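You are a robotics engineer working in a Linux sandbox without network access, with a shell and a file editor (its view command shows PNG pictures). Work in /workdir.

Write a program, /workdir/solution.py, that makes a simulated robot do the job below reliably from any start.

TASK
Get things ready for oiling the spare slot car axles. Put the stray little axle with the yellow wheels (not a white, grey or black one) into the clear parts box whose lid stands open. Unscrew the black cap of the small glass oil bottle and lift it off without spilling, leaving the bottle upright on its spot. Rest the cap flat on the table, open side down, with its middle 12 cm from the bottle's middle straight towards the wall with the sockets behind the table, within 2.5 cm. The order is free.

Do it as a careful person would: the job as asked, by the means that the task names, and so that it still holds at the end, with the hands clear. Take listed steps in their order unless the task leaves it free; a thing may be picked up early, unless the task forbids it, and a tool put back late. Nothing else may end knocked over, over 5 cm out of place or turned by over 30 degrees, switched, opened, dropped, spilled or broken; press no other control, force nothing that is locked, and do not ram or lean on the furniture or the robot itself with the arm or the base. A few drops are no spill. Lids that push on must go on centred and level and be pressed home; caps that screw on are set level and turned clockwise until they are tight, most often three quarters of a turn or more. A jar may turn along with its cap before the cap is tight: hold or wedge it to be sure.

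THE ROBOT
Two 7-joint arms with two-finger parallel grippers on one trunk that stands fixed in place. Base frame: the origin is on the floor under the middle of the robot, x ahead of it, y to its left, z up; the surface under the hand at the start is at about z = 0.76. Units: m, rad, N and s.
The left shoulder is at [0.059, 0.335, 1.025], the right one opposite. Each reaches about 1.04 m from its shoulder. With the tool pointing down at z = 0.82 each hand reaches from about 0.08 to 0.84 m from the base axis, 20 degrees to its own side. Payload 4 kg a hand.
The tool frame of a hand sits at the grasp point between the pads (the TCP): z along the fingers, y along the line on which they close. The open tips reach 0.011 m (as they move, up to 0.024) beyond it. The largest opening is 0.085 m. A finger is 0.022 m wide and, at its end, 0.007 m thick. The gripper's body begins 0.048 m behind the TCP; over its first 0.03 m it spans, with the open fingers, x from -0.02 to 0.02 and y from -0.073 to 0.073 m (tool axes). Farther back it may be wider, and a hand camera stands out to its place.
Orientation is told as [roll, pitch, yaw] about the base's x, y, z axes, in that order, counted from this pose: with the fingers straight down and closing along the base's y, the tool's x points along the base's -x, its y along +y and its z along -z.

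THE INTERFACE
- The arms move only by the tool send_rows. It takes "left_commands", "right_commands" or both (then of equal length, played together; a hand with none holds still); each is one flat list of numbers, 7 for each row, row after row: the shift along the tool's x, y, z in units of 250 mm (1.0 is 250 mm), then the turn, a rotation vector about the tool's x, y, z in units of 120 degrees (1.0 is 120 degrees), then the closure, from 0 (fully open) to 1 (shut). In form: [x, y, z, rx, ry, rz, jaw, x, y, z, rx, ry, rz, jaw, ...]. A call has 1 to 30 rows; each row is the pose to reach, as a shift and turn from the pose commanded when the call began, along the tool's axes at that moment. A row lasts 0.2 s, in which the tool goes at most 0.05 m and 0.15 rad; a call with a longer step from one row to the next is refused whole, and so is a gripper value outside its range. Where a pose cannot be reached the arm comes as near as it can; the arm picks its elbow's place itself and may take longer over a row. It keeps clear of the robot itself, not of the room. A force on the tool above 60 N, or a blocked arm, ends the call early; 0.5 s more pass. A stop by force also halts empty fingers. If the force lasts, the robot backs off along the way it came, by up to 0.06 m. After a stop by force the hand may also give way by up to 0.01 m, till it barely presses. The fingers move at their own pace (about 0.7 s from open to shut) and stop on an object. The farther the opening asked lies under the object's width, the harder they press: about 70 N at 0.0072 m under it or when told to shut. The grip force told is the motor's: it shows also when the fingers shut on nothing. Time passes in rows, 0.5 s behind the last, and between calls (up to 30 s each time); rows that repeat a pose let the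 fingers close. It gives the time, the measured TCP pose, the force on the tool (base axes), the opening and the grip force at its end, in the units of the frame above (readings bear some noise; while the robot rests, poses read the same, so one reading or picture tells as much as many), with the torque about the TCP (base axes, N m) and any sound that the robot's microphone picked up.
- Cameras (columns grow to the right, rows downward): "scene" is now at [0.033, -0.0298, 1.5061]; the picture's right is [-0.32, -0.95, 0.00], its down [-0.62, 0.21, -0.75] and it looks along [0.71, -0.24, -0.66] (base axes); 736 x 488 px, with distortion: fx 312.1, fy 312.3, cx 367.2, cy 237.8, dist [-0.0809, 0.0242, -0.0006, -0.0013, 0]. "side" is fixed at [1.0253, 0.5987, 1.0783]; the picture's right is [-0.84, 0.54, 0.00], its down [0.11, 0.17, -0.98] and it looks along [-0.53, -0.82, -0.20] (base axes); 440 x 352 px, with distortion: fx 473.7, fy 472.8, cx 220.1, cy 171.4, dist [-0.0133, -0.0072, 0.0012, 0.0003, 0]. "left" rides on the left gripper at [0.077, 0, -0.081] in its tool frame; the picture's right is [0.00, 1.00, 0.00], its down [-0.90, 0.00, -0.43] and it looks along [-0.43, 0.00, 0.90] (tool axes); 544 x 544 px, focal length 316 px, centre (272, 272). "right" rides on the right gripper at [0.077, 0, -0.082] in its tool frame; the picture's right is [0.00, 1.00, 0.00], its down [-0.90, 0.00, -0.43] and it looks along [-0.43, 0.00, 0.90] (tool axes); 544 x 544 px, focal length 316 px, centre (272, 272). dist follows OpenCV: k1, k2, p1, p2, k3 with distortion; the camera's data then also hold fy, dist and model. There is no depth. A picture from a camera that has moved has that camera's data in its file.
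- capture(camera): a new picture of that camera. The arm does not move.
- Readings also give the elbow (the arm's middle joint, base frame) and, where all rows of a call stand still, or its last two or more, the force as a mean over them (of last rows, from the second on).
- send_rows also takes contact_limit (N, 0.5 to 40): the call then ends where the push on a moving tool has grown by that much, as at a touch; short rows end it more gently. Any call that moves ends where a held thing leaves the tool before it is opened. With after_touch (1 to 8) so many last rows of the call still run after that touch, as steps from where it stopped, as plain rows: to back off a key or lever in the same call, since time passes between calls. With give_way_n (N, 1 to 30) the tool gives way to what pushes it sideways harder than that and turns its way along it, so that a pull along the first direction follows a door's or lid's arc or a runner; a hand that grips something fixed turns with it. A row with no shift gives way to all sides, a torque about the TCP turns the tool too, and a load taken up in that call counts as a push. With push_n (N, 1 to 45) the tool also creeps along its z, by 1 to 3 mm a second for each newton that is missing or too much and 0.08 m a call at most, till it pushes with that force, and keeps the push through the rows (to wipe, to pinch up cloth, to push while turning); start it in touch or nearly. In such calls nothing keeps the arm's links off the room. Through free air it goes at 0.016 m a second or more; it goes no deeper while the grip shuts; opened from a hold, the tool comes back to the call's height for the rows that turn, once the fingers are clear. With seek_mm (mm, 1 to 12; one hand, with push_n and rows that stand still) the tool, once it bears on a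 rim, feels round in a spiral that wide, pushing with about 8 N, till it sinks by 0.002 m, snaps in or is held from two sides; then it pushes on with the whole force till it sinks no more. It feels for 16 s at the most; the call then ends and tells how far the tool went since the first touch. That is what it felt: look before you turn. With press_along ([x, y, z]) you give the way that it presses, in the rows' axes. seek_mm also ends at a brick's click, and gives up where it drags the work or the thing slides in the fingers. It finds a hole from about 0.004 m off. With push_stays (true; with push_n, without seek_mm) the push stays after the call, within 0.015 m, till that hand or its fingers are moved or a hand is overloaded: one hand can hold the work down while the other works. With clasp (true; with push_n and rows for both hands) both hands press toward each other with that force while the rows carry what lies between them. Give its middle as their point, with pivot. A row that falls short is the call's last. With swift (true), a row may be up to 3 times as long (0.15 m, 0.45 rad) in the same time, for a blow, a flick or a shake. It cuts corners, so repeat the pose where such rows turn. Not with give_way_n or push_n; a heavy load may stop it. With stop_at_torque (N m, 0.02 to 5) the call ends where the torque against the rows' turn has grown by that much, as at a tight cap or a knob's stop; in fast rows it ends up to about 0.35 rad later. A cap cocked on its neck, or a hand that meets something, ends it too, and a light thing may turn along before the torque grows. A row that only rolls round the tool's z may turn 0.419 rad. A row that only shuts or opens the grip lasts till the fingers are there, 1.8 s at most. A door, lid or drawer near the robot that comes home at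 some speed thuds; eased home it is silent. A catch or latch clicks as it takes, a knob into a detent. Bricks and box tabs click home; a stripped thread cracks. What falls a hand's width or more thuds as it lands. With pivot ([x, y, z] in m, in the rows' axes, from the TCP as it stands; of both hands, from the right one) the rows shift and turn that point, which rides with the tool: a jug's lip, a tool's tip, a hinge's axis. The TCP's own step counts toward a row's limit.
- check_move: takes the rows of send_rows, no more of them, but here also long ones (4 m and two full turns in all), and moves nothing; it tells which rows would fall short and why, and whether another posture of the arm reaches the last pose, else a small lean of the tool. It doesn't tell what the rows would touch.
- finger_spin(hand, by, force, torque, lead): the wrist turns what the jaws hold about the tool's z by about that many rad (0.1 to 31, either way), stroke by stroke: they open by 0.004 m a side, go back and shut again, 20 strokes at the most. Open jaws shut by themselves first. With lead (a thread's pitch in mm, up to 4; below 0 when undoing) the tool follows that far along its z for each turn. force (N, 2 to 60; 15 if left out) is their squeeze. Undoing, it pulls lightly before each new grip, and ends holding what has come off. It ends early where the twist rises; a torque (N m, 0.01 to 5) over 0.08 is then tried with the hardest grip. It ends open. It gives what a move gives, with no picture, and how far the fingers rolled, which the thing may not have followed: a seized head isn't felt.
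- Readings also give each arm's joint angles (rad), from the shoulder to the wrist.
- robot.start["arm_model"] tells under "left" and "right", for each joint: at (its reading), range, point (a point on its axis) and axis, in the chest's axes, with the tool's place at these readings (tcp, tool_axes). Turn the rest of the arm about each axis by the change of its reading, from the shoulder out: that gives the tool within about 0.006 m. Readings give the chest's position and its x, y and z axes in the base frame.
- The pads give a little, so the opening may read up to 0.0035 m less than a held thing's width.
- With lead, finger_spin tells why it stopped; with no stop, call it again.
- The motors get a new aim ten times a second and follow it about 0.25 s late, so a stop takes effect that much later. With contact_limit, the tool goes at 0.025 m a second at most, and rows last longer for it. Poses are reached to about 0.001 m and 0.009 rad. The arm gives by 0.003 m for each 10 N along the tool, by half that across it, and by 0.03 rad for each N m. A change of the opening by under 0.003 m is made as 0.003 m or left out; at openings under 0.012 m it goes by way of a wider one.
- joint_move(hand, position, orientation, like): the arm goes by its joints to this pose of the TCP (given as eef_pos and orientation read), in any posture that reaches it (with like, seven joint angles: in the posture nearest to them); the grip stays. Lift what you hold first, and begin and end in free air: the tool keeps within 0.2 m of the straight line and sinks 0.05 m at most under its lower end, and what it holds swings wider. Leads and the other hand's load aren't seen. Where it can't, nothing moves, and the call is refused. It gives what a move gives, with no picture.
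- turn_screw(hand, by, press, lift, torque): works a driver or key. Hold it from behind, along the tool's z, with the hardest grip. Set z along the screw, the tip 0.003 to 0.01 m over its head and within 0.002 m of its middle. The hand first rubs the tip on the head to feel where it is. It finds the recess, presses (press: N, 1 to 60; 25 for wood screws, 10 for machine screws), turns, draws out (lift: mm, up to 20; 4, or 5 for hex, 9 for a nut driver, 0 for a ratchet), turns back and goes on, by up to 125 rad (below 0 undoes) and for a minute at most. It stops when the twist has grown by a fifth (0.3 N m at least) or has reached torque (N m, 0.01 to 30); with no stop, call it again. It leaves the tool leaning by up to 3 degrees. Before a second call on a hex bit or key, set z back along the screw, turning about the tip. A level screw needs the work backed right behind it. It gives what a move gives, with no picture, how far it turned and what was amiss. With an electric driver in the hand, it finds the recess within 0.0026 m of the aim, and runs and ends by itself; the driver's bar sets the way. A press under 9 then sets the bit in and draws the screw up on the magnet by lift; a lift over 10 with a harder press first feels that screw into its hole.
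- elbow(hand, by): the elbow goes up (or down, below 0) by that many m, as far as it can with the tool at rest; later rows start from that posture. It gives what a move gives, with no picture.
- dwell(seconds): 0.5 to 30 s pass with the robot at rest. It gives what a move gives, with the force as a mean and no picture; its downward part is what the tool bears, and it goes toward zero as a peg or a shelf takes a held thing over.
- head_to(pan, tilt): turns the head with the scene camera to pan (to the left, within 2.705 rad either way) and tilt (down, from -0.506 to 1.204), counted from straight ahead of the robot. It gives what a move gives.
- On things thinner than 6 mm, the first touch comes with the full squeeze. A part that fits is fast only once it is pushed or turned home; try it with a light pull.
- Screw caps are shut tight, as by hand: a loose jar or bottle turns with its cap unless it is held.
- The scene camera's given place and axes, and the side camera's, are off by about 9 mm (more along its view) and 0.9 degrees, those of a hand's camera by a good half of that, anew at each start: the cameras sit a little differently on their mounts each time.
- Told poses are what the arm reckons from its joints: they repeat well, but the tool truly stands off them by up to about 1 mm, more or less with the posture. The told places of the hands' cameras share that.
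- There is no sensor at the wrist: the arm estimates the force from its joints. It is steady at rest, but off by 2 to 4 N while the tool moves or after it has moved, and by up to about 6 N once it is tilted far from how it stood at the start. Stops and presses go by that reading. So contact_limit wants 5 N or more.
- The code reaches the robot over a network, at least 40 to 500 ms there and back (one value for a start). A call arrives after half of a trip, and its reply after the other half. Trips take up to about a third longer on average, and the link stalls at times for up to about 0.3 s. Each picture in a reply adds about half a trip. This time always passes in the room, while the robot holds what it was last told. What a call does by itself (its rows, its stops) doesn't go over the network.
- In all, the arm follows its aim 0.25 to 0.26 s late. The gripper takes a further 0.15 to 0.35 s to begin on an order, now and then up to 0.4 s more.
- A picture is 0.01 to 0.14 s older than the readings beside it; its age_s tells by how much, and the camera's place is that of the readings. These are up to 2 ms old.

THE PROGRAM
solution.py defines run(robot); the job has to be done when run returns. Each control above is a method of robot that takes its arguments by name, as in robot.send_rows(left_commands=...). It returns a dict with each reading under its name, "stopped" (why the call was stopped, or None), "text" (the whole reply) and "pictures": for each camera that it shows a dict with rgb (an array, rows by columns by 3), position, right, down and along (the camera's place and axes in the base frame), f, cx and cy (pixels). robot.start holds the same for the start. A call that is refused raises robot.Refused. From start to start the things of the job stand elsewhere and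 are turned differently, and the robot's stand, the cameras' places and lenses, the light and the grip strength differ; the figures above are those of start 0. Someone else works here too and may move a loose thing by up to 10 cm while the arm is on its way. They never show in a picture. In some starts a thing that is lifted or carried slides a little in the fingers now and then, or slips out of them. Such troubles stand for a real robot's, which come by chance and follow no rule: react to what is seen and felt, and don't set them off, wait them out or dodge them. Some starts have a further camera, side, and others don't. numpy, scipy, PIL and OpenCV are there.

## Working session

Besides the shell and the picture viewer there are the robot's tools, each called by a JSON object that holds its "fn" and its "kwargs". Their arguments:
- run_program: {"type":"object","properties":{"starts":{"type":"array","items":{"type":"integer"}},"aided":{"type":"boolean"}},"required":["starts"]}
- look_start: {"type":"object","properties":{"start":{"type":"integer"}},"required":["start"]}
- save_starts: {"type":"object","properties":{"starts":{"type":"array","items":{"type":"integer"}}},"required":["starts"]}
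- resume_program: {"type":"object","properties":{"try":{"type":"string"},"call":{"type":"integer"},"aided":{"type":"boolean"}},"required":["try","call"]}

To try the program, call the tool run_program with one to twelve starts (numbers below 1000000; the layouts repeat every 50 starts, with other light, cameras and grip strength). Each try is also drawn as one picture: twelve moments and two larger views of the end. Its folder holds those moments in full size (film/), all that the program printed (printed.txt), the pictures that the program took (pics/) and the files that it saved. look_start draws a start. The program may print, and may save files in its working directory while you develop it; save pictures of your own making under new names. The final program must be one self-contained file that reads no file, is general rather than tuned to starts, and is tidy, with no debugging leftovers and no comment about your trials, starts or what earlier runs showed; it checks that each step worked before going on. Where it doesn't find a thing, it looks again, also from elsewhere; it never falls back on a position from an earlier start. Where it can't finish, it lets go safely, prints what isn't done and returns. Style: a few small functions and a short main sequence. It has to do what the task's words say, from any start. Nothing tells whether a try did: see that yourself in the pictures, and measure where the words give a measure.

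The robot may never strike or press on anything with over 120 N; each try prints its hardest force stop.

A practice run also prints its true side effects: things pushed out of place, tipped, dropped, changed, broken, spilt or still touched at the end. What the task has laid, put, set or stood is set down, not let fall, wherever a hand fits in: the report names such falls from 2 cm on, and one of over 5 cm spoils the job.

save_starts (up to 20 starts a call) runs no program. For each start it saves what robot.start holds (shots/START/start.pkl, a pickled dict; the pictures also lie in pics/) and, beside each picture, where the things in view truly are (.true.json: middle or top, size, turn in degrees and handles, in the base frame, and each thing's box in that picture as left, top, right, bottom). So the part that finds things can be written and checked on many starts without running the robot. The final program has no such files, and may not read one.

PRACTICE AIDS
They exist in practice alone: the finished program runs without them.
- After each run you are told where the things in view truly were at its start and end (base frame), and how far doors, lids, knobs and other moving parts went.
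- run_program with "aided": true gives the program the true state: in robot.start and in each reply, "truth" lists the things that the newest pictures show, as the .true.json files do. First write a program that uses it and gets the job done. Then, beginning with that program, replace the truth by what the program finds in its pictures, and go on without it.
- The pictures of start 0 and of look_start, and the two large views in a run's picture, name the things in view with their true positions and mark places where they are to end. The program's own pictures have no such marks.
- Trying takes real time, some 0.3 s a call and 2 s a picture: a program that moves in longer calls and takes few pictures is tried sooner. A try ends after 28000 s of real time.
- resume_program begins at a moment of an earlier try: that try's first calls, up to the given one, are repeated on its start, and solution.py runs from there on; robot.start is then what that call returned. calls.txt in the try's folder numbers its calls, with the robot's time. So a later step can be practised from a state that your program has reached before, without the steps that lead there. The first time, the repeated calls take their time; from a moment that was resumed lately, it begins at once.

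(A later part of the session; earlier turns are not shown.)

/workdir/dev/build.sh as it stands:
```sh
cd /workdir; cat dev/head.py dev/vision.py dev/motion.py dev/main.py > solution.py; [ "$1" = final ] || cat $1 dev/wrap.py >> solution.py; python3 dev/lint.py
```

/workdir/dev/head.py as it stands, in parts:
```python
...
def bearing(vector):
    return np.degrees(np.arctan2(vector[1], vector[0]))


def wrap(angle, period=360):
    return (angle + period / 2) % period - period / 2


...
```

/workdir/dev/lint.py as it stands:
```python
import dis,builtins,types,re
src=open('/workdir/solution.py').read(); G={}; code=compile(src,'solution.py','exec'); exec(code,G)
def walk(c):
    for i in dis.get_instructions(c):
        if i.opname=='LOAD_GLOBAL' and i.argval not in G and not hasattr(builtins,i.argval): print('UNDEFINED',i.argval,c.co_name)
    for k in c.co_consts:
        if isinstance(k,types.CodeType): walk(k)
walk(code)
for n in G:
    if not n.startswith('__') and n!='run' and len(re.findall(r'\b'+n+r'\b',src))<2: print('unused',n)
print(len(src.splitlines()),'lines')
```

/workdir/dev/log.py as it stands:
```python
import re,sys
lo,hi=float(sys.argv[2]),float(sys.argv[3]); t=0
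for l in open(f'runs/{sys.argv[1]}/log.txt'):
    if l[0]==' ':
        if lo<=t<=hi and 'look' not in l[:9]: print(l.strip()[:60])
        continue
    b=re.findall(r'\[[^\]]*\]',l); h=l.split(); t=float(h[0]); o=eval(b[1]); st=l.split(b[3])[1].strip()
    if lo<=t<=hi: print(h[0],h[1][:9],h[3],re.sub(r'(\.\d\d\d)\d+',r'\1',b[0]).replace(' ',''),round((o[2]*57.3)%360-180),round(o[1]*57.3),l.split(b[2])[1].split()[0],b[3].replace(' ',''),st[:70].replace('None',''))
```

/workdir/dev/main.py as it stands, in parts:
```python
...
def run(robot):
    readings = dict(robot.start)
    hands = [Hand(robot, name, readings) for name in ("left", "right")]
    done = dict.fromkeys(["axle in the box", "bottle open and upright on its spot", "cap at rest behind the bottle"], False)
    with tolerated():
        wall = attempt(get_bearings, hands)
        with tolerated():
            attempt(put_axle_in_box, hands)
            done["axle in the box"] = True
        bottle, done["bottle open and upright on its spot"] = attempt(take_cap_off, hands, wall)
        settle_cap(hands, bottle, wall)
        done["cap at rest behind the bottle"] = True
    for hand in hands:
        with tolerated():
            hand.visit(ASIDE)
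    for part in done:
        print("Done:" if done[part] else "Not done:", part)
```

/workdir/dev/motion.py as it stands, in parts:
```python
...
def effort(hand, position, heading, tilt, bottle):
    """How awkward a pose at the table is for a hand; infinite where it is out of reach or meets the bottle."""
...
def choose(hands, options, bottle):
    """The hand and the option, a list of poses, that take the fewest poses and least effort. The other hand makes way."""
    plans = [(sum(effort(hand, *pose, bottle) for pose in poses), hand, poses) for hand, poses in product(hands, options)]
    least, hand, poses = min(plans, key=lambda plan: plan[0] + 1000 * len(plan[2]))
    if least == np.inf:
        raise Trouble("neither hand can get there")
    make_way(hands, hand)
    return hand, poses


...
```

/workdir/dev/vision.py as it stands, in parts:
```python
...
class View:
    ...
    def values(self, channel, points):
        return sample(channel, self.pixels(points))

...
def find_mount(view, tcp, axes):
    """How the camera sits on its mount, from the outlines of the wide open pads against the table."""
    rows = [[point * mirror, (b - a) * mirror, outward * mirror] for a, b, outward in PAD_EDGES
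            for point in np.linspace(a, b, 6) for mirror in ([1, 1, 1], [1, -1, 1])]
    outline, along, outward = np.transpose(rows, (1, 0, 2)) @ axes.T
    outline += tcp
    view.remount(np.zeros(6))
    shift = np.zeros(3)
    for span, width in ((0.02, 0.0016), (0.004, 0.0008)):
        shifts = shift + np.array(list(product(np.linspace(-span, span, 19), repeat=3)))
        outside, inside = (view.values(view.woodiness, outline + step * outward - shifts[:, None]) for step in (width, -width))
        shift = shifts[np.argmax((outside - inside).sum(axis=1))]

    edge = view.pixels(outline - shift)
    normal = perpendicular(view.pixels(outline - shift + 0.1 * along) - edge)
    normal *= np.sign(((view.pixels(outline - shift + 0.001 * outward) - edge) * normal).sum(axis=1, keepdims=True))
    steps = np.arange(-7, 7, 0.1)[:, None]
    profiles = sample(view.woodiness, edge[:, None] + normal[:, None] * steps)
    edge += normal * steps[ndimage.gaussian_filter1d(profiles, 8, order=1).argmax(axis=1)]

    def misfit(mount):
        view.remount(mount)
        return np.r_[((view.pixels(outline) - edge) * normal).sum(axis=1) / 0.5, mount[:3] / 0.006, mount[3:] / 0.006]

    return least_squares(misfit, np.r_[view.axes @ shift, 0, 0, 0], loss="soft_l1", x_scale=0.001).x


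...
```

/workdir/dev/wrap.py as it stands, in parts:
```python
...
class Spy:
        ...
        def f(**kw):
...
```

{"fn": "run_program", "kwargs": {"starts": [402,407,411,417,422,428], "aided": true}}

```text
start 402: the program ran to its end; ended at 279 s after 131 calls; force stops 0; side effects: none; picture: runs/029_start402/film.png
truly, at the start (base frame, m): front axle middle [0.653, 0.008, 0.764], turned 75.0 degrees; parts box middle [0.879, -0.003, 0.77], turned -90.0 degrees; axle oil bottle middle [0.59, 0.08, 0.8], turned -90.0 degrees; lid middle [0.59, 0.08, 0.834], turned -90.0 degrees; work table front strip top [0.625, 0.0, 0.76], turned -90.0 degrees; split tyre middle [0.855, -0.235, 0.767], turned -90.0 degrees; scorched armature middle [0.849, -0.268, 0.768], turned -98.0 degrees
truly, at the end (base frame, m): front axle middle [0.893, 0.031, 0.777], turned 91.0 degrees; parts box middle [0.879, -0.003, 0.77], turned -90.0 degrees; axle oil bottle middle [0.589, 0.08, 0.8], turned -90.0 degrees; lid middle [0.708, 0.08, 0.769], turned 89.0 degrees; work table front strip top [0.625, 0.0, 0.76], turned -90.0 degrees; slot car middle [0.83, 0.505, 0.778], turned 90.0 degrees; parts brush middle [0.83, -0.51, 0.768], turned -82.0 degrees; slot car middle [0.875, 0.495, 0.778], turned 90.0 degrees; pit board middle [0.875, 0.5, 0.764], turned -90.0 degrees; pliers middle [0.892, -0.5, 0.768], turned -96.0 degrees; sponge middle [0.85, -0.69, 0.776]; slot car middle [0.92, 0.508, 0.777], turned 90.0 degrees; throttle plunger middle [0.872, 0.27, 0.81], slid to -0.0 (shut 0.0, open 0.013); rear wheelset middle [0.888, -0.305, 0.769], turned -115.0 degrees; speed controller middle [0.88, 0.27, 0.779], turned -90.0 degrees; parts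 tray middle [0.875, -0.27, 0.767], turned -90.0 degrees
truly, parts that move: throttle plunger slides from 0 (shut) to 13 (open) mm: -0 at the start, -0 to -0 on the way, -0 at the end
> dropping the cap [0.6474 0.0799 0.8792] -81 40
Trouble: the cap is not in the left hand
Trouble: the cap is not to be seen
Done: axle in the box
Done: bottle open and upright on its spot
Done: cap at rest behind the bottle

start 407: the program ran to its end; ended at 276 s after 129 calls; force stops 0; side effects: none; picture: runs/029_start407/film.png
truly, at the start (base frame, m): front axle middle [0.469, -0.109, 0.764], turned 153.0 degrees; parts box middle [0.829, 0.047, 0.77], turned -90.0 degrees; axle oil bottle middle [0.54, 0.13, 0.8], turned -90.0 degrees; lid middle [0.54, 0.13, 0.834], turned -90.0 degrees; work table front strip top [0.575, 0.05, 0.76], turned -90.0 degrees; throttle plunger middle [0.822, 0.32, 0.81], slid to -0.0 (shut 0.0, open 0.013); speed controller middle [0.83, 0.32, 0.779], turned -90.0 degrees
truly, at the end (base frame, m): front axle middle [0.843, 0.081, 0.777], turned 93.0 degrees; parts box middle [0.829, 0.047, 0.77], turned -90.0 degrees; axle oil bottle middle [0.541, 0.13, 0.8], turned -90.0 degrees; lid middle [0.66, 0.13, 0.769], turned 104.0 degrees; work table front strip top [0.575, 0.05, 0.76], turned -90.0 degrees; parts brush middle [0.78, -0.46, 0.768], turned -82.0 degrees; slot car middle [0.78, 0.555, 0.778], turned 90.0 degrees; slot car middle [0.825, 0.545, 0.778], turned 90.0 degrees; pit board middle [0.825, 0.55, 0.764], turned -90.0 degrees; pliers middle [0.842, -0.45, 0.768], turned -96.0 degrees; sponge middle [0.8, -0.64, 0.776]; throttle plunger middle [0.822, 0.32, 0.81], slid to -0.0 (shut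 0.0, open 0.013); speed controller middle [0.83, 0.32, 0.779], turned -90.0 degrees; slot car middle [0.87, 0.558, 0.777], turned 90.0 degrees; scorched armature middle [0.799, -0.218, 0.768], turned -98.0 degrees; rear wheelset middle [0.838, -0.255, 0.769], turned -115.0 degrees
truly, parts that move: throttle plunger slides from 0 (shut) to 13 (open) mm: -0 at the start, -0 to -0 on the way, -0 at the end
> dropping the cap [0.619  0.1293 0.8793] -63 44
Trouble: the cap is not in the left hand
Trouble: the cap is not to be seen
Done: axle in the box
Done: bottle open and upright on its spot
Done: cap at rest behind the bottle

start 411: the program ran to its end; ended at 274 s after 124 calls; force stops 0; side effects: axle oil/cap was dropped, not set down; picture: runs/029_start411/film.png
truly, at the start (base frame, m): front axle middle [0.458, 0.013, 0.764], turned -3.0 degrees; parts box middle [0.779, -0.003, 0.77], turned -90.0 degrees; axle oil bottle middle [0.49, 0.08, 0.8], turned -90.0 degrees; lid middle [0.49, 0.08, 0.834], turned -90.0 degrees; work table front strip top [0.525, 0.0, 0.76], turned -90.0 degrees; motor magnet middle [0.756, -0.033, 0.765], turned -143.0 degrees; motor armature middle [0.766, -0.045, 0.774], turned -152.0 degrees; motor magnet middle [0.762, -0.022, 0.772], turned 174.0 degrees; motor armature middle [0.76, -0.047, 0.765], turned -165.0 degrees; motor magnet middle [0.766, -0.03, 0.772], turned -96.0 degrees; motor armature middle [0.764, -0.055, 0.765], turned 165.0 degrees; slot car tyre middle [0.758, 0.005, 0.771], turned -75.0 degrees; slot car tyre middle [0.759, -0.006, 0.767], turned -83.0 degrees; slot car tyre middle [0.765, -0.006, 0.772], turned -46.0 degrees; motor armature middle [0.774, -0.051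, 0.769], turned -101.0 degrees; split tyre middle [0.755, -0.235, 0.767], turned -90.0 degrees
truly, at the end (base frame, m): front axle middle [0.794, 0.032, 0.776], turned 88.0 degrees; parts box middle [0.779, -0.003, 0.77], turned -90.0 degrees; axle oil bottle middle [0.491, 0.08, 0.8], turned -91.0 degrees; lid middle [0.608, 0.082, 0.769], turned 30.0 degrees; work table front strip top [0.525, 0.0, 0.76], turned -90.0 degrees; slot car middle [0.73, 0.505, 0.778], turned 90.0 degrees; parts brush middle [0.73, -0.51, 0.768], turned -82.0 degrees; slot car middle [0.775, 0.495, 0.778], turned 90.0 degrees; pit board middle [0.775, 0.5, 0.764], turned -90.0 degrees; pliers middle [0.792, -0.5, 0.768], turned -96.0 degrees; slot car middle [0.82, 0.508, 0.777], turned 90.0 degrees; throttle plunger middle [0.772, 0.27, 0.81], slid to -0.0 (shut 0.0, open 0.013); sponge middle [0.75, -0.69, 0.776]; scorched armature middle [0.749, -0.268, 0.768], turned -98.0 degrees; rear wheelset middle [0.788, -0.305, 0.769], turned -115.0 degrees; speed controller middle [0.78, 0.27, 0.779], turned -90.0 degrees
truly, parts that move: throttle plunger slides from 0 (shut) to 13 (open) mm: -0 at the start, -0 to -0 on the way, -0 at the end
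> dropping the cap [0.5818 0.0804 0.8785] -51 15
Trouble: the cap is not in the left hand
Trouble: the cap is not to be seen
Done: axle in the box
Done: bottle open and upright on its spot
Done: cap at rest behind the bottle

start 417: the program ran to its end; ended at 339 s after 142 calls; force stops 0; side effects: axle oil/cap was dropped, not set down; picture: runs/029_start417/film.png
truly, at the start (base frame, m): front axle middle [0.724, -0.054, 0.764], turned -2.0 degrees; parts box middle [0.879, -0.053, 0.77], turned -90.0 degrees; axle oil bottle middle [0.59, 0.03, 0.8], turned -90.0 degrees; lid middle [0.59, 0.03, 0.834], turned -90.0 degrees; work table front strip top [0.625, -0.05, 0.76], turned -90.0 degrees
truly, at the end (base frame, m): front axle middle [0.894, -0.018, 0.776], turned -91.0 degrees; parts box middle [0.879, -0.053, 0.77], turned -90.0 degrees; axle oil bottle middle [0.59, 0.03, 0.8], turned -90.0 degrees; lid middle [0.71, 0.03, 0.769], turned -149.0 degrees; work table front strip top [0.625, -0.05, 0.76], turned -90.0 degrees; slot car middle [0.83, 0.455, 0.778], turned 90.0 degrees; parts brush middle [0.83, -0.56, 0.768], turned -82.0 degrees; slot car middle [0.875, 0.445, 0.778], turned 90.0 degrees; pit board middle [0.875, 0.45, 0.764], turned -90.0 degrees; pliers middle [0.892, -0.55, 0.768], turned -96.0 degrees; split tyre middle [0.855, -0.285, 0.767], turned -90.0 degrees; parts tray middle [0.875, -0.32, 0.767], turned -90.0 degrees; slot car middle [0.92, 0.458, 0.777], turned 90.0 degrees; cross screwdriver middle [0.82, 0.72, 0.775], turned -85.0 degrees; sponge middle [0.85, -0.74, 0.776]; throttle plunger middle [0.872, 0.22, 0.81], slid to -0.0 (shut 0.0, open 0.013)
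truly, parts that move: throttle plunger slides from 0 (shut) to 13 (open) mm: -0 at the start, -0 to -0 on the way, -0 at the end; green car rear wheels turns from 0 (shut) to 360 (open) degrees: 0 at the start, 0 to 0 on the way, 0 at the end; white car rear wheels turns from 0 (shut) to 360 (open) degrees: 0 at the start, 0 to 0 on the way, 0 at the end
> dropping the cap [0.6655 0.0313 0.8794] -33 24
Trouble: the cap is not in the left hand
Trouble: the cap is not to be seen
Done: axle in the box
Done: bottle open and upright on its spot
Done: cap at rest behind the bottle

start 422: the program ran to its end; ended at 261 s after 127 calls; force stops 0; side effects: none; picture: runs/029_start422/film.png
truly, at the start (base frame, m): front axle middle [0.555, 0.026, 0.764], turned -95.0 degrees; parts box middle [0.779, 0.047, 0.77], turned -90.0 degrees; axle oil bottle middle [0.49, 0.13, 0.8], turned -90.0 degrees; lid middle [0.49, 0.13, 0.834], turned -90.0 degrees; work table front strip top [0.525, 0.05, 0.76], turned -90.0 degrees; split tyre middle [0.755, -0.185, 0.767], turned -90.0 degrees; scorched armature middle [0.749, -0.218, 0.768], turned -98.0 degrees; motor armature middle [0.766, 0.005, 0.774], turned -152.0 degrees; motor armature middle [0.76, 0.003, 0.765], turned -165.0 degrees; box divider middle [0.764, 0.013, 0.771], turned -90.0 degrees; motor magnet middle [0.754, 0.027, 0.765], turned -106.0 degrees; motor armature middle [0.764, -0.005, 0.765], turned 165.0 degrees; motor magnet middle [0.762, 0.028, 0.772], turned 174.0 degrees; motor magnet middle [0.766, 0.021, 0.772], turned -96.0 degrees; motor armature middle [0.774, -0.001, 0.769], turned -101.0 degrees; slot car tyre middle [0.759, 0.044, 0.767], turned -83.0 degrees
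truly, at the end (base frame, m): front axle middle [0.794, 0.079, 0.777], turned -99.0 degrees; parts box middle [0.779, 0.047, 0.77], turned -90.0 degrees; axle oil bottle middle [0.49, 0.131, 0.8], turned -90.0 degrees; lid middle [0.61, 0.131, 0.769], turned 91.0 degrees; work table front strip top [0.525, 0.05, 0.76], turned -90.0 degrees; parts brush middle [0.73, -0.46, 0.768], turned -82.0 degrees; slot car middle [0.73, 0.555, 0.778], turned 90.0 degrees; slot car middle [0.775, 0.545, 0.778], turned 90.0 degrees; pliers middle [0.792, -0.45, 0.768], turned -96.0 degrees; pit board middle [0.775, 0.55, 0.764], turned -90.0 degrees; throttle plunger middle [0.772, 0.32, 0.81], slid to -0.0 (shut 0.0, open 0.013); sponge middle [0.75, -0.64, 0.776]; slot car middle [0.82, 0.558, 0.777], turned 90.0 degrees; speed controller middle [0.78, 0.32, 0.779], turned -90.0 degrees; rear wheelset middle [0.788, -0.255, 0.769], turned -115.0 degrees; parts tray middle [0.775, -0.22, 0.767], turned -90.0 degrees
truly, parts that move: throttle plunger slides from 0 (shut) to 13 (open) mm: -0 at the start, -0 to -0 on the way, -0 at the end
> dropping the cap [0.5736 0.1311 0.8798] -15 19
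Trouble: the cap is not in the left hand
Trouble: the cap is not to be seen
Done: axle in the box
Done: bottle open and upright on its spot
Done: cap at rest behind the bottle

start 428: the program ran to its end; ended at 323 s after 141 calls; force stops 0; side effects: none; picture: runs/029_start428/film.png
truly, at the start (base frame, m): front axle middle [0.581, -0.017, 0.764], turned 162.0 degrees; parts box middle [0.829, -0.053, 0.77], turned -90.0 degrees; axle oil bottle middle [0.54, 0.03, 0.8], turned -90.0 degrees; lid middle [0.54, 0.03, 0.834], turned -90.0 degrees; work table front strip top [0.575, -0.05, 0.76], turned -90.0 degrees
truly, at the end (base frame, m): front axle middle [0.843, -0.018, 0.777], turned 91.0 degrees; parts box middle [0.829, -0.053, 0.77], turned -90.0 degrees; axle oil bottle middle [0.539, 0.03, 0.8], turned -89.0 degrees; lid middle [0.659, 0.03, 0.769], turned 36.0 degrees; work table front strip top [0.575, -0.05, 0.76], turned -90.0 degrees; slot car middle [0.78, 0.455, 0.778], turned 90.0 degrees; parts brush middle [0.78, -0.56, 0.768], turned -82.0 degrees; slot car middle [0.825, 0.445, 0.778], turned 90.0 degrees; pit board middle [0.825, 0.45, 0.764], turned -90.0 degrees; pliers middle [0.842, -0.55, 0.768], turned -96.0 degrees; rear wheelset middle [0.838, -0.355, 0.769], turned -115.0 degrees; slot car middle [0.87, 0.458, 0.777], turned 90.0 degrees; parts tray middle [0.825, -0.32, 0.767], turned -90.0 degrees; cross screwdriver middle [0.77, 0.72, 0.775], turned -85.0 degrees; sponge middle [0.8, -0.74, 0.776]; throttle plunger middle [0.822, 0.22, 0.81], slid to -0.0 (shut 0.0, open 0.013)
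truly, parts that move: throttle plunger slides from 0 (shut) to 13 (open) mm: -0 at the start, -0 to -0 on the way, -0 at the end
> dropping the cap [0.6349 0.0309 0.879 ] -20 30
Trouble: the cap is not in the left hand
Trouble: the cap is not to be seen
Done: axle in the box
Done: bottle open and upright on its spot
Done: cap at rest behind the bottle
```

```bash
cd /workdir && for r in 411 417 402 422; do echo == $r; python3 dev/log.py 029_start$r 125 400 | grep -E "lower_cap|move_cap|grip l|set_down|lid|grip r" | cut -c1-62 | tail -n +5; done; cat runs/029_start411/printed.txt | tail -3; ls runs/029_start411
```

```text
== 411
133.6 lower_cap l [0.563,0.08,0.879] 20 0 0.0185 [0.6,0.7,0.2,
135.9 set_down r [0.488,0.072,0.787] 76 74 0.0307 [0.1,1.2,-0.
137.4 grip r [0.488,0.072,0.787] 75 74 0.0393 [0.1,1.2,-0.3,2.
139.3 grip r [0.488,0.072,0.787] 75 74 0.0848 [0.1,1.2,-0.3,2.
180.8 move_cap l [0.604,0.022,0.781] -90 60 0.0445 [-0.5,1.5,-
182.6 grip l [0.604,0.022,0.781] -90 60 0.0235 [-0.5,1.5,-1.2,
lid [0.604, 0.005, 0.829] 28.0 [0.024, 0.024, 0.018]
lid [0.53, 0.192, 0.825] 59.0 [0.024, 0.024, 0.018]
lid [0.532, 0.193, 0.803] 60.0 [0.024, 0.024, 0.018]
192.4 set_down l [0.543,0.185,0.790] -30 -30 0.0235 [0.3,1.1,-
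lid [0.532, 0.192, 0.772] 60.0 [0.024, 0.024, 0.018]
193.9 grip l [0.543,0.185,0.79] -30 -30 0.0325 [0.3,1.1,-0.1,0
217.1 move_cap r [0.515,0.2,0.785] -25 60 0.044 [1.5,1.4,0.7,0
219.1 grip r [0.515,0.2,0.785] -25 60 0.024 [1.5,1.4,0.7,0.8,0
lid [0.532, 0.193, 0.868] 60.0 [0.024, 0.024, 0.018]
lid [0.532, -0.032, 0.863] 32.0 [0.024, 0.024, 0.018]
lid [0.53, -0.032, 0.803] 32.0 [0.024, 0.024, 0.018]
229.0 set_down r [0.543,-0.039,0.788] -30 -30 0.024 [0.3,1.1,-
lid [0.531, -0.032, 0.77] 32.0 [0.024, 0.024, 0.018]
230.3 grip r [0.543,-0.039,0.787] -30 -30 0.0328 [0.3,1.1,-0.0
251.5 move_cap l [0.534,-0.033,0.792] -30 0 0.0445 [0.6,0.9,-0
253.7 grip l [0.533,-0.034,0.792] -30 0 0.0235 [0.6,0.9,-0.2,1
lid [0.531, -0.032, 0.802] 32.0 [0.024, 0.024, 0.018]
lid [0.608, 0.082, 0.802] 30.0 [0.024, 0.024, 0.018]
260.2 set_down l [0.611,0.079,0.791] -30 0 0.0235 [0.3,1.0,-0.
lid [0.608, 0.082, 0.769] 30.0 [0.024, 0.024, 0.018]
261.7 grip l [0.611,0.079,0.791] -30 0 0.0325 [0.3,1.0,-0.2,1.
== 417
154.0 lower_cap l [0.665,0.031,0.879] -33 24 0.0292 [0.2,0.8,-
lid [0.729, -0.009, 0.769] 92.0 [0.024, 0.024, 0.018]
156.8 lower_cap l [0.661,0.030,0.879] 20 0 0.0184 [0.4,1.0,-0.
159.6 set_down r [0.587,0.023,0.787] 75 73 0.0308 [0.0,1.2,-0.
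161.2 grip r [0.587,0.023,0.787] 75 73 0.0404 [0.0,1.2,-0.2,1.
163.2 grip r [0.587,0.023,0.787] 75 73 0.0852 [0.0,1.2,-0.2,1.
214.2 move_cap r [0.718,-0.025,0.782] 59 60 0.044 [-0.4,1.5,-1
216.5 grip r [0.718,-0.025,0.782] 59 60 0.0232 [-0.4,1.5,-1.2,
lid [0.728, -0.009, 0.807] 92.0 [0.024, 0.024, 0.018]
lid [0.631, -0.082, 0.804] 30.0 [0.024, 0.024, 0.018]
227.3 set_down r [0.638,-0.093,0.791] -60 -30 0.0232 [0.1,1.2,
lid [0.631, -0.081, 0.772] 30.0 [0.024, 0.024, 0.018]
229.0 grip r [0.638,-0.093,0.791] -60 -30 0.032 [0.1,1.2,-0.2,
253.8 move_cap l [0.629,-0.077,0.795] -60 15 0.044 [0.4,1.1,-0
255.6 grip l [0.629,-0.077,0.795] -60 15 0.0236 [0.4,1.1,-0.5,
lid [0.631, -0.082, 0.881] 30.0 [0.024, 0.024, 0.018]
lid [0.63, 0.144, 0.883] 31.0 [0.024, 0.024, 0.018]
lid [0.631, 0.143, 0.802] 30.0 [0.024, 0.024, 0.018]
265.1 set_down l [0.629,0.146,0.795] -60 15 0.0236 [-0.1,0.9,-
lid [0.631, 0.143, 0.772] 30.0 [0.024, 0.024, 0.018]
266.5 grip l [0.629,0.146,0.795] -60 15 0.0324 [-0.1,0.9,-0.5,
283.1 move_cap l [0.622,0.159,0.786] -60 60 0.0444 [-0.8,1.4,-
285.5 grip l [0.622,0.159,0.786] -60 60 0.0232 [-0.8,1.4,-1.1,
lid [0.631, 0.143, 0.806] 31.0 [0.024, 0.024, 0.018]
lid [0.631, 0.143, 0.804] -149.0 [0.024, 0.024, 0.018]
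296.3 set_down l [0.639,0.155,0.787] 60 -30 0.0232 [0.2,1.2,0.
lid [0.632, 0.143, 0.769] -149.0 [0.024, 0.024, 0.018]
297.9 grip l [0.637,0.155,0.787] 59 -30 0.0324 [0.3,1.2,0.5,1.
314.6 move_cap l [0.628,0.144,0.791] -30 15 0.0444 [0.5,0.8,0.
317.0 grip l [0.628,0.144,0.791] -30 15 0.0236 [0.5,0.8,0.3,1.
lid [0.631, 0.143, 0.803] -149.0 [0.024, 0.024, 0.018]
lid [0.71, 0.03, 0.802] -149.0 [0.024, 0.024, 0.018]
323.9 set_down l [0.706,0.032,0.791] -30 15 0.0236 [0.6,1.0,0.
lid [0.709, 0.03, 0.769] -149.0 [0.024, 0.024, 0.018]
325.5 grip l [0.706,0.032,0.791] -30 15 0.0324 [0.6,1.0,0.4,1.
== 402
172.6 move_cap l [0.639,0.156,0.782] -90 60 0.0445 [-0.7,1.7,-
174.6 grip l [0.639,0.156,0.782] -90 60 0.0232 [-0.7,1.7,-1.4,
lid [0.639, 0.138, 0.808] 33.0 [0.024, 0.024, 0.018]
lid [0.63, 0.192, 0.803] 150.0 [0.024, 0.024, 0.018]
184.9 set_down l [0.636,0.203,0.790] 60 -30 0.0232 [-0.1,1.1,-
lid [0.63, 0.192, 0.772] 150.0 [0.024, 0.024, 0.018]
186.5 grip l [0.636,0.203,0.790] 60 -30 0.0319 [-0.1,1.1,-0.2,
203.2 move_cap l [0.626,0.189,0.795] 60 15 0.0441 [0.5,0.9,0.2
205.3 grip l [0.626,0.189,0.795] 60 15 0.0236 [0.5,0.9,0.2,1.4
lid [0.629, 0.193, 0.802] 150.0 [0.024, 0.024, 0.018]
213.8 set_down l [0.627,0.195,0.794] -60 15 0.0236 [-0.2,0.9,-
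lid [0.629, 0.192, 0.772] 30.0 [0.024, 0.024, 0.018]
215.0 grip l [0.627,0.195,0.794] -60 15 0.0323 [-0.2,0.9,-0.6,
229.0 move_cap l [0.620,0.207,0.785] -61 60 0.0445 [-0.9,1.5,-
231.1 grip l [0.620,0.207,0.785] -61 60 0.0236 [-0.9,1.5,-1.1,
lid [0.629, 0.192, 0.809] 30.0 [0.024, 0.024, 0.018]
lid [0.631, 0.193, 0.803] 119.0 [0.024, 0.024, 0.018]
240.9 set_down l [0.637,0.204,0.787] 60 -30 0.0236 [0.1,1.1,0.
lid [0.631, 0.193, 0.769] 119.0 [0.024, 0.024, 0.018]
242.2 grip l [0.637,0.204,0.787] 60 -30 0.0323 [0.1,1.1,0.4,1.
256.9 move_cap l [0.633,0.193,0.792] 0 0 0.0445 [0.4,0.9,0.4,1
259.0 grip l [0.633,0.193,0.793] 0 0 0.0236 [0.4,0.9,0.4,1.3,-
lid [0.631, 0.193, 0.802] 119.0 [0.024, 0.024, 0.018]
lid [0.708, 0.08, 0.802] 89.0 [0.024, 0.024, 0.018]
265.2 set_down l [0.71,0.078,0.792] -30 0 0.0236 [0.4,1.2,0.3,
lid [0.708, 0.08, 0.769] 89.0 [0.024, 0.024, 0.018]
266.5 grip l [0.710,0.078,0.792] -30 0 0.0323 [0.4,1.2,0.3,0.6
== 422
172.7 move_cap l [0.645,0.090,0.782] 30 60 0.0441 [1.4,1.5,1.2
174.8 grip l [0.645,0.090,0.782] 30 60 0.0237 [1.4,1.5,1.2,1.6
lid [0.662, 0.101, 0.808] 94.0 [0.024, 0.024, 0.018]
lid [0.531, 0.244, 0.803] 89.0 [0.024, 0.024, 0.018]
182.8 set_down l [0.545,0.244,0.790] 0 -30 0.0237 [0.2,1.1,0.2
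lid [0.532, 0.244, 0.772] 89.0 [0.024, 0.024, 0.018]
184.3 grip l [0.545,0.244,0.790] 0 -30 0.0324 [0.2,1.1,0.2,1.0
206.7 move_cap r [0.512,0.243,0.785] 0 60 0.0444 [1.7,1.4,0.9,
208.3 grip r [0.513,0.243,0.786] 0 60 0.0237 [1.7,1.4,0.9,1.2,
lid [0.532, 0.244, 0.867] 90.0 [0.024, 0.024, 0.018]
lid [0.53, 0.019, 0.862] 91.0 [0.024, 0.024, 0.018]
lid [0.529, 0.019, 0.801] 91.0 [0.024, 0.024, 0.018]
218.0 set_down r [0.542,0.011,0.787] -30 -30 0.0237 [0.4,1.2,0
lid [0.529, 0.019, 0.769] 91.0 [0.024, 0.024, 0.018]
219.4 grip r [0.542,0.011,0.787] -30 -30 0.0324 [0.4,1.2,0.1,0
239.6 move_cap l [0.531,0.018,0.792] -30 0 0.0444 [0.5,0.9,-0.
242.1 grip l [0.531,0.018,0.792] -30 0 0.0237 [0.5,0.9,-0.2,1.
lid [0.53, 0.019, 0.802] 91.0 [0.024, 0.024, 0.018]
lid [0.61, 0.131, 0.801] 91.0 [0.024, 0.024, 0.018]
248.0 set_down l [0.611,0.129,0.792] -30 0 0.0237 [0.2,0.9,-0.
lid [0.61, 0.131, 0.769] 91.0 [0.024, 0.024, 0.018]
249.3 grip l [0.612,0.129,0.792] -30 0 0.0324 [0.2,0.9,-0.2,1.
Done: axle in the box
Done: bottle open and upright on its spot
Done: cap at rest behind the bottle
calls.txt
film
film.png
log.pkl
log.txt
pics
printed.txt
solution.py
```

```bash
cd /workdir && grep -hE " grip " runs/029_start4*/log.txt runs/028*/log.txt | grep -oE "\] 0\.0[0-9]+ " | sort | uniq -c | head -5
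cat dev/fault.py > dev/fault2.py; cat >> dev/fault2.py <<'E'

_moves = cap_moves; ENDS = [1]
def cap_moves(mouth):
    if not mouth[2] and ENDS:
        ENDS.pop(); print("> ends grip only")
        return [m for m in _moves(mouth) if abs(wrap(m[0][0] - bearing(mouth), 180)) > 80]
    return _moves(mouth)
E
sh dev/build.sh dev/fault2.py; grep -n "" runs/029_start402/calls.txt | sed -n 84,96p | cut -c1-100;  grep -n "" runs/029_start417/calls.txt | sed -n 94,104p | cut -c1-100
```

```text
      1 ] 0.0228 
      2 ] 0.0231 
      4 ] 0.0232 
      2 ] 0.0235 
      9 ] 0.0236 
unused time
855 lines
84:84 186.5 s send_rows
85:85 187.9 s send_rows
86:86 190.9 s send_rows
87:87 190.9 s capture
88:88 193.5 s send_rows
89:89 193.6 s capture
90:90 195.3 s send_rows
91:91 199.9 s send_rows
92:92 203.2 s send_rows
93:93 205.3 s send_rows
94:94 206.2 s send_rows
95:95 210.6 s send_rows
96:96 213.8 s send_rows
94:94 230.6 s send_rows
95:95 234.5 s send_rows
96:96 234.9 s capture
97:97 237.9 s send_rows
98:98 238.3 s capture
99:99 240.8 s send_rows
100:100 244.2 s send_rows
101:101 248.8 s send_rows
102:102 250.3 s send_rows
103:103 253.8 s send_rows
104:104 255.6 s send_rows
```

{"fn": "run_program", "kwargs": {"starts": [402,411], "aided": true}}

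```text
start 402: the program ran to its end; ended at 290 s after 138 calls; force stops 0; side effects: none; picture: runs/030_start402/film.png
truly, at the start (base frame, m): front axle middle [0.653, 0.008, 0.764], turned 75.0 degrees; parts box middle [0.879, -0.003, 0.77], turned -90.0 degrees; axle oil bottle middle [0.59, 0.08, 0.8], turned -90.0 degrees; lid middle [0.59, 0.08, 0.834], turned -90.0 degrees; work table front strip top [0.625, 0.0, 0.76], turned -90.0 degrees; split tyre middle [0.855, -0.235, 0.767], turned -90.0 degrees; scorched armature middle [0.849, -0.268, 0.768], turned -98.0 degrees
truly, at the end (base frame, m): front axle middle [0.893, 0.032, 0.777], turned 91.0 degrees; parts box middle [0.879, -0.003, 0.77], turned -90.0 degrees; axle oil bottle middle [0.589, 0.08, 0.8], turned -90.0 degrees; lid middle [0.71, 0.08, 0.769], turned 99.0 degrees; work table front strip top [0.625, 0.0, 0.76], turned -90.0 degrees; slot car middle [0.83, 0.505, 0.778], turned 90.0 degrees; parts brush middle [0.83, -0.51, 0.768], turned -82.0 degrees; slot car middle [0.875, 0.495, 0.778], turned 90.0 degrees; pit board middle [0.875, 0.5, 0.764], turned -90.0 degrees; pliers middle [0.892, -0.5, 0.768], turned -96.0 degrees; sponge middle [0.85, -0.69, 0.776]; slot car middle [0.92, 0.508, 0.777], turned 90.0 degrees; throttle plunger middle [0.872, 0.27, 0.81], slid to -0.0 (shut 0.0, open 0.013); rear wheelset middle [0.888, -0.305, 0.769], turned -115.0 degrees; speed controller middle [0.88, 0.27, 0.779], turned -90.0 degrees; parts tray middle [0.875, -0.27, 0.767], turned -90.0 degrees
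truly, parts that move: throttle plunger slides from 0 (shut) to 13 (open) mm: -0 at the start, -0 to -0 on the way, -0 at the end
> dropping the cap [0.6472 0.0798 0.8798] -81 40
Trouble: the cap is not in the left hand
Trouble: the cap is not to be seen
> ends grip only
Done: axle in the box
Done: bottle open and upright on its spot
Done: cap at rest behind the bottle

start 411: the program ran to its end; ended at 288 s after 131 calls; force stops 0; side effects: axle oil/cap was dropped, not set down; picture: runs/030_start411/film.png
truly, at the start (base frame, m): front axle middle [0.458, 0.013, 0.764], turned -3.0 degrees; parts box middle [0.779, -0.003, 0.77], turned -90.0 degrees; axle oil bottle middle [0.49, 0.08, 0.8], turned -90.0 degrees; lid middle [0.49, 0.08, 0.834], turned -90.0 degrees; work table front strip top [0.525, 0.0, 0.76], turned -90.0 degrees; motor magnet middle [0.756, -0.033, 0.765], turned -143.0 degrees; motor armature middle [0.766, -0.045, 0.774], turned -152.0 degrees; motor magnet middle [0.762, -0.022, 0.772], turned 174.0 degrees; motor armature middle [0.76, -0.047, 0.765], turned -165.0 degrees; motor magnet middle [0.766, -0.03, 0.772], turned -96.0 degrees; motor armature middle [0.764, -0.055, 0.765], turned 165.0 degrees; slot car tyre middle [0.758, 0.005, 0.771], turned -75.0 degrees; slot car tyre middle [0.759, -0.006, 0.767], turned -83.0 degrees; slot car tyre middle [0.765, -0.006, 0.772], turned -46.0 degrees; motor armature middle [0.774, -0.051, 0.769], turned -101.0 degrees; split tyre middle [0.755, -0.235, 0.767], turned -90.0 degrees
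truly, at the end (base frame, m): front axle middle [0.793, 0.031, 0.777], turned 96.0 degrees; parts box middle [0.779, -0.003, 0.77], turned -90.0 degrees; axle oil bottle middle [0.491, 0.08, 0.8], turned -90.0 degrees; lid middle [0.609, 0.079, 0.769], turned 104.0 degrees; work table front strip top [0.525, 0.0, 0.76], turned -90.0 degrees; slot car middle [0.73, 0.505, 0.778], turned 90.0 degrees; parts brush middle [0.73, -0.51, 0.768], turned -82.0 degrees; slot car middle [0.775, 0.495, 0.778], turned 90.0 degrees; pit board middle [0.775, 0.5, 0.764], turned -90.0 degrees; pliers middle [0.792, -0.5, 0.768], turned -96.0 degrees; slot car middle [0.82, 0.508, 0.777], turned 90.0 degrees; throttle plunger middle [0.772, 0.27, 0.81], slid to -0.0 (shut 0.0, open 0.013); sponge middle [0.75, -0.69, 0.776]; scorched armature middle [0.749, -0.268, 0.768], turned -98.0 degrees; rear wheelset middle [0.788, -0.305, 0.769], turned -115.0 degrees; speed controller middle [0.78, 0.27, 0.779], turned -90.0 degrees
truly, parts that move: throttle plunger slides from 0 (shut) to 13 (open) mm: -0 at the start, -0 to -0 on the way, -0 at the end
> dropping the cap [0.5822 0.08   0.8794] -50 14
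Trouble: the cap is not in the left hand
Trouble: the cap is not to be seen
> ends grip only
Done: axle in the box
Done: bottle open and upright on its spot
Done: cap at rest behind the bottle
```

```bash
cd /workdir && grep -hE " grip " runs/030_start4*/log.txt | grep -oE "\] 0\.0[0-9]+ " | sort | uniq -c | head -3; sh dev/build.sh final; awk 'length>122{print FILENAME": "FNR": "length}' solution.py; grep -nE "open\(|pickle|truth|print\(" solution.py; python3 -m pyflakes solution.py 2>&1 | head; sed -n '/^def cap_moves/,/^def let_go/p' solution.py
```

```text
      1 ] 0.0179 
      1 ] 0.0185 
      3 ] 0.0232 
768 lines
solution.py: 202: 127
solution.py: 574: 124
solution.py: 755: 124
68:        print("Trouble:", trouble)
768:        print("Done:" if done[part] else "Not done:", part)
python3.13: No module named pyflakes
def cap_moves(mouth):
    """Ways to bring the cap's mouth down or nearer it: the hand's headings and tilts for picking up and putting down.

    A cap on its side may also just be laid out anew, so that a third heading and tilt can take it up for turning."""
    if mouth[2]:
        yield from product(product(ALL_ROUND, ALL_ROUND), NO_TURNS if mouth[2] < 0 else QUARTER_TURNS)
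        return
    for offset, final in product(range(-360, 361, 90), ALL_ROUND):
        heading = bearing(mouth) + offset
        if offset % 180 == 0:
            yield (heading, final), QUARTER_TURNS[offset // 180 % 2]
        for tilts in NO_TURNS[1:]:
            yield (heading, final, wrap(final - offset)), (*tilts, QUARTER_TURNS[0][0])


def move_cap(hands, cap, mouth, places, bottle):
    """Carry the loose cap to the handiest of some places, turning it unless its mouth is down. Gives that place."""
    options = [[pose_for(place + CAP_RADIUS * UP if k else cap, CAP_PINCH, *grip) for k, grip in enumerate(zip(*move))]
               for move, place in product(cap_moves(mouth), places)]
    hand, (pick, put, *_) = choose(hands, options, bottle)
    hand.gap = CAP_GAP
    travel(hand, pick, 0.06, bottle)
    hand.go(*pick, step=0.005, contact_limit=8)
    hand.grasp("the cap", CAP_HEIGHT if abs(hand.axes[:, 1] @ mouth) > 0.7 else 2 * CAP_RADIUS, 0.006)
    travel(hand, put, 0.03, bottle)
    hand.release()
    return at_height(hand.position + hand.axes @ CAP_PINCH, TABLE)


def settle_cap(hands, bottle, wall):
    """Check the cap, and put it right until it rests on its goal with its mouth down."""
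    goal, *turning_places = (cap_place(bottle, wall + turn) for turn in (0, 70, -70))
    expected = goal
    for _ in range(2 * ATTEMPTS):
        cap, mouth = locate_cap(hands, expected, bottle)
        if mouth[2] < 0 and apart(cap, goal) < CAP_TOLERANCE:
            return
        with tolerated():
            expected = move_cap(hands, cap, mouth, [goal] if mouth[2] < 0 else turning_places, bottle)
        let_go(hands)
    raise Trouble("the cap could not be put right")


# ---------------------------------------------------------------- the job

def let_go(hands):
```

```bash
cd /workdir && python3 - <<'E'
def sub(p,a,b):
    s=open(p).read(); assert s.count(a)==1,(p,a); open(p,'w').write(s.replace(a,b))
sub('dev/vision.py','''        outside, inside = (view.values(view.woodiness, outline + step * outward - shifts[:, None]) for step in (width, -width))
''','''        outside, inside = (view.values(view.woodiness, outline + step * outward - shifts[:, None])
                           for step in (width, -width))
''')
sub('dev/motion.py','that take the fewest poses and least effort. The other hand makes way.','with the fewest poses and least effort. The other makes way.')
sub('dev/main.py','''    done = dict.fromkeys(["axle in the box", "bottle open and upright on its spot", "cap at rest behind the bottle"], False)
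''','''    done = dict.fromkeys(["axle in the box", "bottle open and upright on its spot", "cap at rest behind the bottle"])
''')
E
sh dev/build.sh final; awk 'length>122{print FNR": "length}' solution.py; tail -38 solution.py; md5sum solution.py
```

```text
769 lines
575: 124
    raise Trouble("the cap could not be put right")


# ---------------------------------------------------------------- the job

def let_go(hands):
    for hand in hands:
        with tolerated():
            hand.release()
            hand.rise(SAFE_Z)


def attempt(step, hands, *arguments):
    """Try a step until it works, letting go safely after each failure."""
    for _ in range(ATTEMPTS):
        with tolerated():
            return step(hands, *arguments)
        let_go(hands)
    raise Trouble(f"giving up after {ATTEMPTS} attempts")


def run(robot):
    readings = dict(robot.start)
    hands = [Hand(robot, name, readings) for name in ("left", "right")]
    done = dict.fromkeys(["axle in the box", "bottle open and upright on its spot", "cap at rest behind the bottle"])
    with tolerated():
        wall = attempt(get_bearings, hands)
        with tolerated():
            attempt(put_axle_in_box, hands)
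            done["axle in the box"] = True
        bottle, done["bottle open and upright on its spot"] = attempt(take_cap_off, hands, wall)
        settle_cap(hands, bottle, wall)
        done["cap at rest behind the bottle"] = True
    for hand in hands:
        with tolerated():
            hand.visit(ASIDE)
    for part in done:
        print("Done:" if done[part] else "Not done:", part)
85e2492db015302b38da31faba8e0930  solution.py
```

{"fn": "run_program", "kwargs": {"starts": [1127]}}

```text
start 1127: the program ran to its end; ended at 191 s after 75 calls; force stops 0; side effects: none; picture: runs/031_start1127/film.png
truly, at the start (base frame, m): front axle middle [0.547, -0.329, 0.764], turned 125.0 degrees; parts box middle [0.779, -0.003, 0.77], turned -90.0 degrees; axle oil bottle middle [0.49, 0.08, 0.8], turned -90.0 degrees; lid middle [0.49, 0.08, 0.834], turned -90.0 degrees; work table front strip top [0.525, 0.0, 0.76], turned -90.0 degrees; throttle plunger middle [0.772, 0.27, 0.81], slid to -0.0 (shut 0.0, open 0.013); speed controller middle [0.78, 0.27, 0.779], turned -90.0 degrees; slot car middle [0.73, 0.505, 0.778], turned 90.0 degrees
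truly, at the end (base frame, m): parts box middle [0.779, -0.003, 0.77], turned -90.0 degrees; axle oil bottle middle [0.489, 0.079, 0.8], turned -90.0 degrees; lid middle [0.608, 0.08, 0.769], turned 60.0 degrees; work table front strip top [0.525, 0.0, 0.76], turned -90.0 degrees; slot car middle [0.73, 0.505, 0.778], turned 90.0 degrees; parts brush middle [0.73, -0.51, 0.768], turned -82.0 degrees; slot car middle [0.775, 0.495, 0.778], turned 90.0 degrees; pit board middle [0.775, 0.5, 0.764], turned -90.0 degrees; pliers middle [0.792, -0.5, 0.768], turned -96.0 degrees; slot car middle [0.82, 0.508, 0.777], turned 90.0 degrees; throttle plunger middle [0.772, 0.27, 0.81], slid to -0.0 (shut 0.0, open 0.013); sponge middle [0.75, -0.69, 0.776]; scorched armature middle [0.749, -0.268, 0.768], turned -98.0 degrees; rear wheelset middle [0.788, -0.305, 0.769], turned -115.0 degrees; speed controller middle [0.78, 0.27, 0.779], turned -90.0 degrees; parts tray middle [0.775, -0.27, 0.767], turned -90.0 degrees
truly, parts that move: throttle plunger slides from 0 (shut) to 13 (open) mm: -0 at the start, -0 to -0 on the way, -0 at the end; gauss meter button slides from 0 (shut) to 3 (open) mm: -0 at the start, -0 to -0 on the way, -0 at the end; parts box lid turns from 0 (shut) to 172 (open) degrees: 172 at the start, 172 to 172 on the way, 172 at the end; parts box latch turns from 0 (shut) to 110 (open) degrees: 13 at the start, 13 to 13 on the way, 13 at the end
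Done: axle in the box
Done: bottle open and upright on its spot
Done: cap at rest behind the bottle
```

```bash
cd /workdir && ls runs/031_start1127/pics runs/031_start1127/film; cat runs/031_start1127/pics/$(ls runs/031_start1127/pics | grep json | tail -1) | head -30
```

```text
runs/031_start1127/film:
00_0s.png
01_22s.png
02_35s.png
03_48s.png
04_59s.png
05_70s.png
06_99s.png
07_111s.png
08_144s.png
09_162s.png
10_180s.png
11_191s.png

runs/031_start1127/pics:
000_left.json
000_left.png
000_right.json
000_right.png
000_scene.json
000_scene.png
000_side.json
000_side.png
003_left.json
003_left.png
006_right.json
006_right.png
007_left.json
007_left.png
008_left.json
008_left.png
010_left.json
010_left.png
014_left.json
014_left.png
019_left.json
019_left.png
021_right.json
021_right.png
025_right.json
025_right.png
027_right.json
027_right.png
036_right.json
036_right.png
043_right.json
043_right.png
048_left.json
048_left.png
052_left.json
052_left.png
057_left.json
057_left.png
061_left.json
061_left.png
062_right.json
062_right.png
084_right.json
084_right.png
090_left.json
090_left.png
093_left.json
093_left.png
{"position": [0.6349, 0.0065, 0.917], "right": [-0.9402, -0.3405, -0.0049], "down": [-0.3091, 0.8475, 0.4314], "along": [-0.1427, 0.407, -0.9021], "f": 316.2, "cx": 272.0, "cy": 272.0, "age_s": 0.033}
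```

```bash
cd /workdir && cat > dev/chk.py <<'E'
# per run: box before / after, bottle after, cap close-up
import sys, json, glob, numpy as np, cv2
rows=[]
for run in sys.argv[1:]:
    P=[(f[:-5]+'.png',json.load(open(f))) for f in sorted(glob.glob(f'runs/{run}/pics/*.json')) if '/000_' not in f]
    box=[i for i,(f,j) in enumerate(P[:-3]) if j['position'][2]<0.93 and abs(j['right'][0])<0.15 and j['position'][0]>0.68][-2:]
    tiles=[]
    for i,crop in [(box[0],(122,60,300)),(box[1],(122,60,300)),(len(P)-3,(100,20,344)),(len(P)-1,(172,120,200))]:
        x,y,s=crop; t=cv2.resize(cv2.imread(P[i][0])[y:y+s,x:x+s],(330,330),interpolation=cv2.INTER_CUBIC)
        cv2.putText(t,run[4:]+' '+P[i][0].split('/')[-1][:-4],(4,16),0,0.5,(0,0,255),1); tiles.append(t)
    rows.append(np.hstack(tiles))
cv2.imwrite('dev/m.png',np.vstack(rows))
E
python3 dev/chk.py 031_start1127
```

```text
(no output)
```

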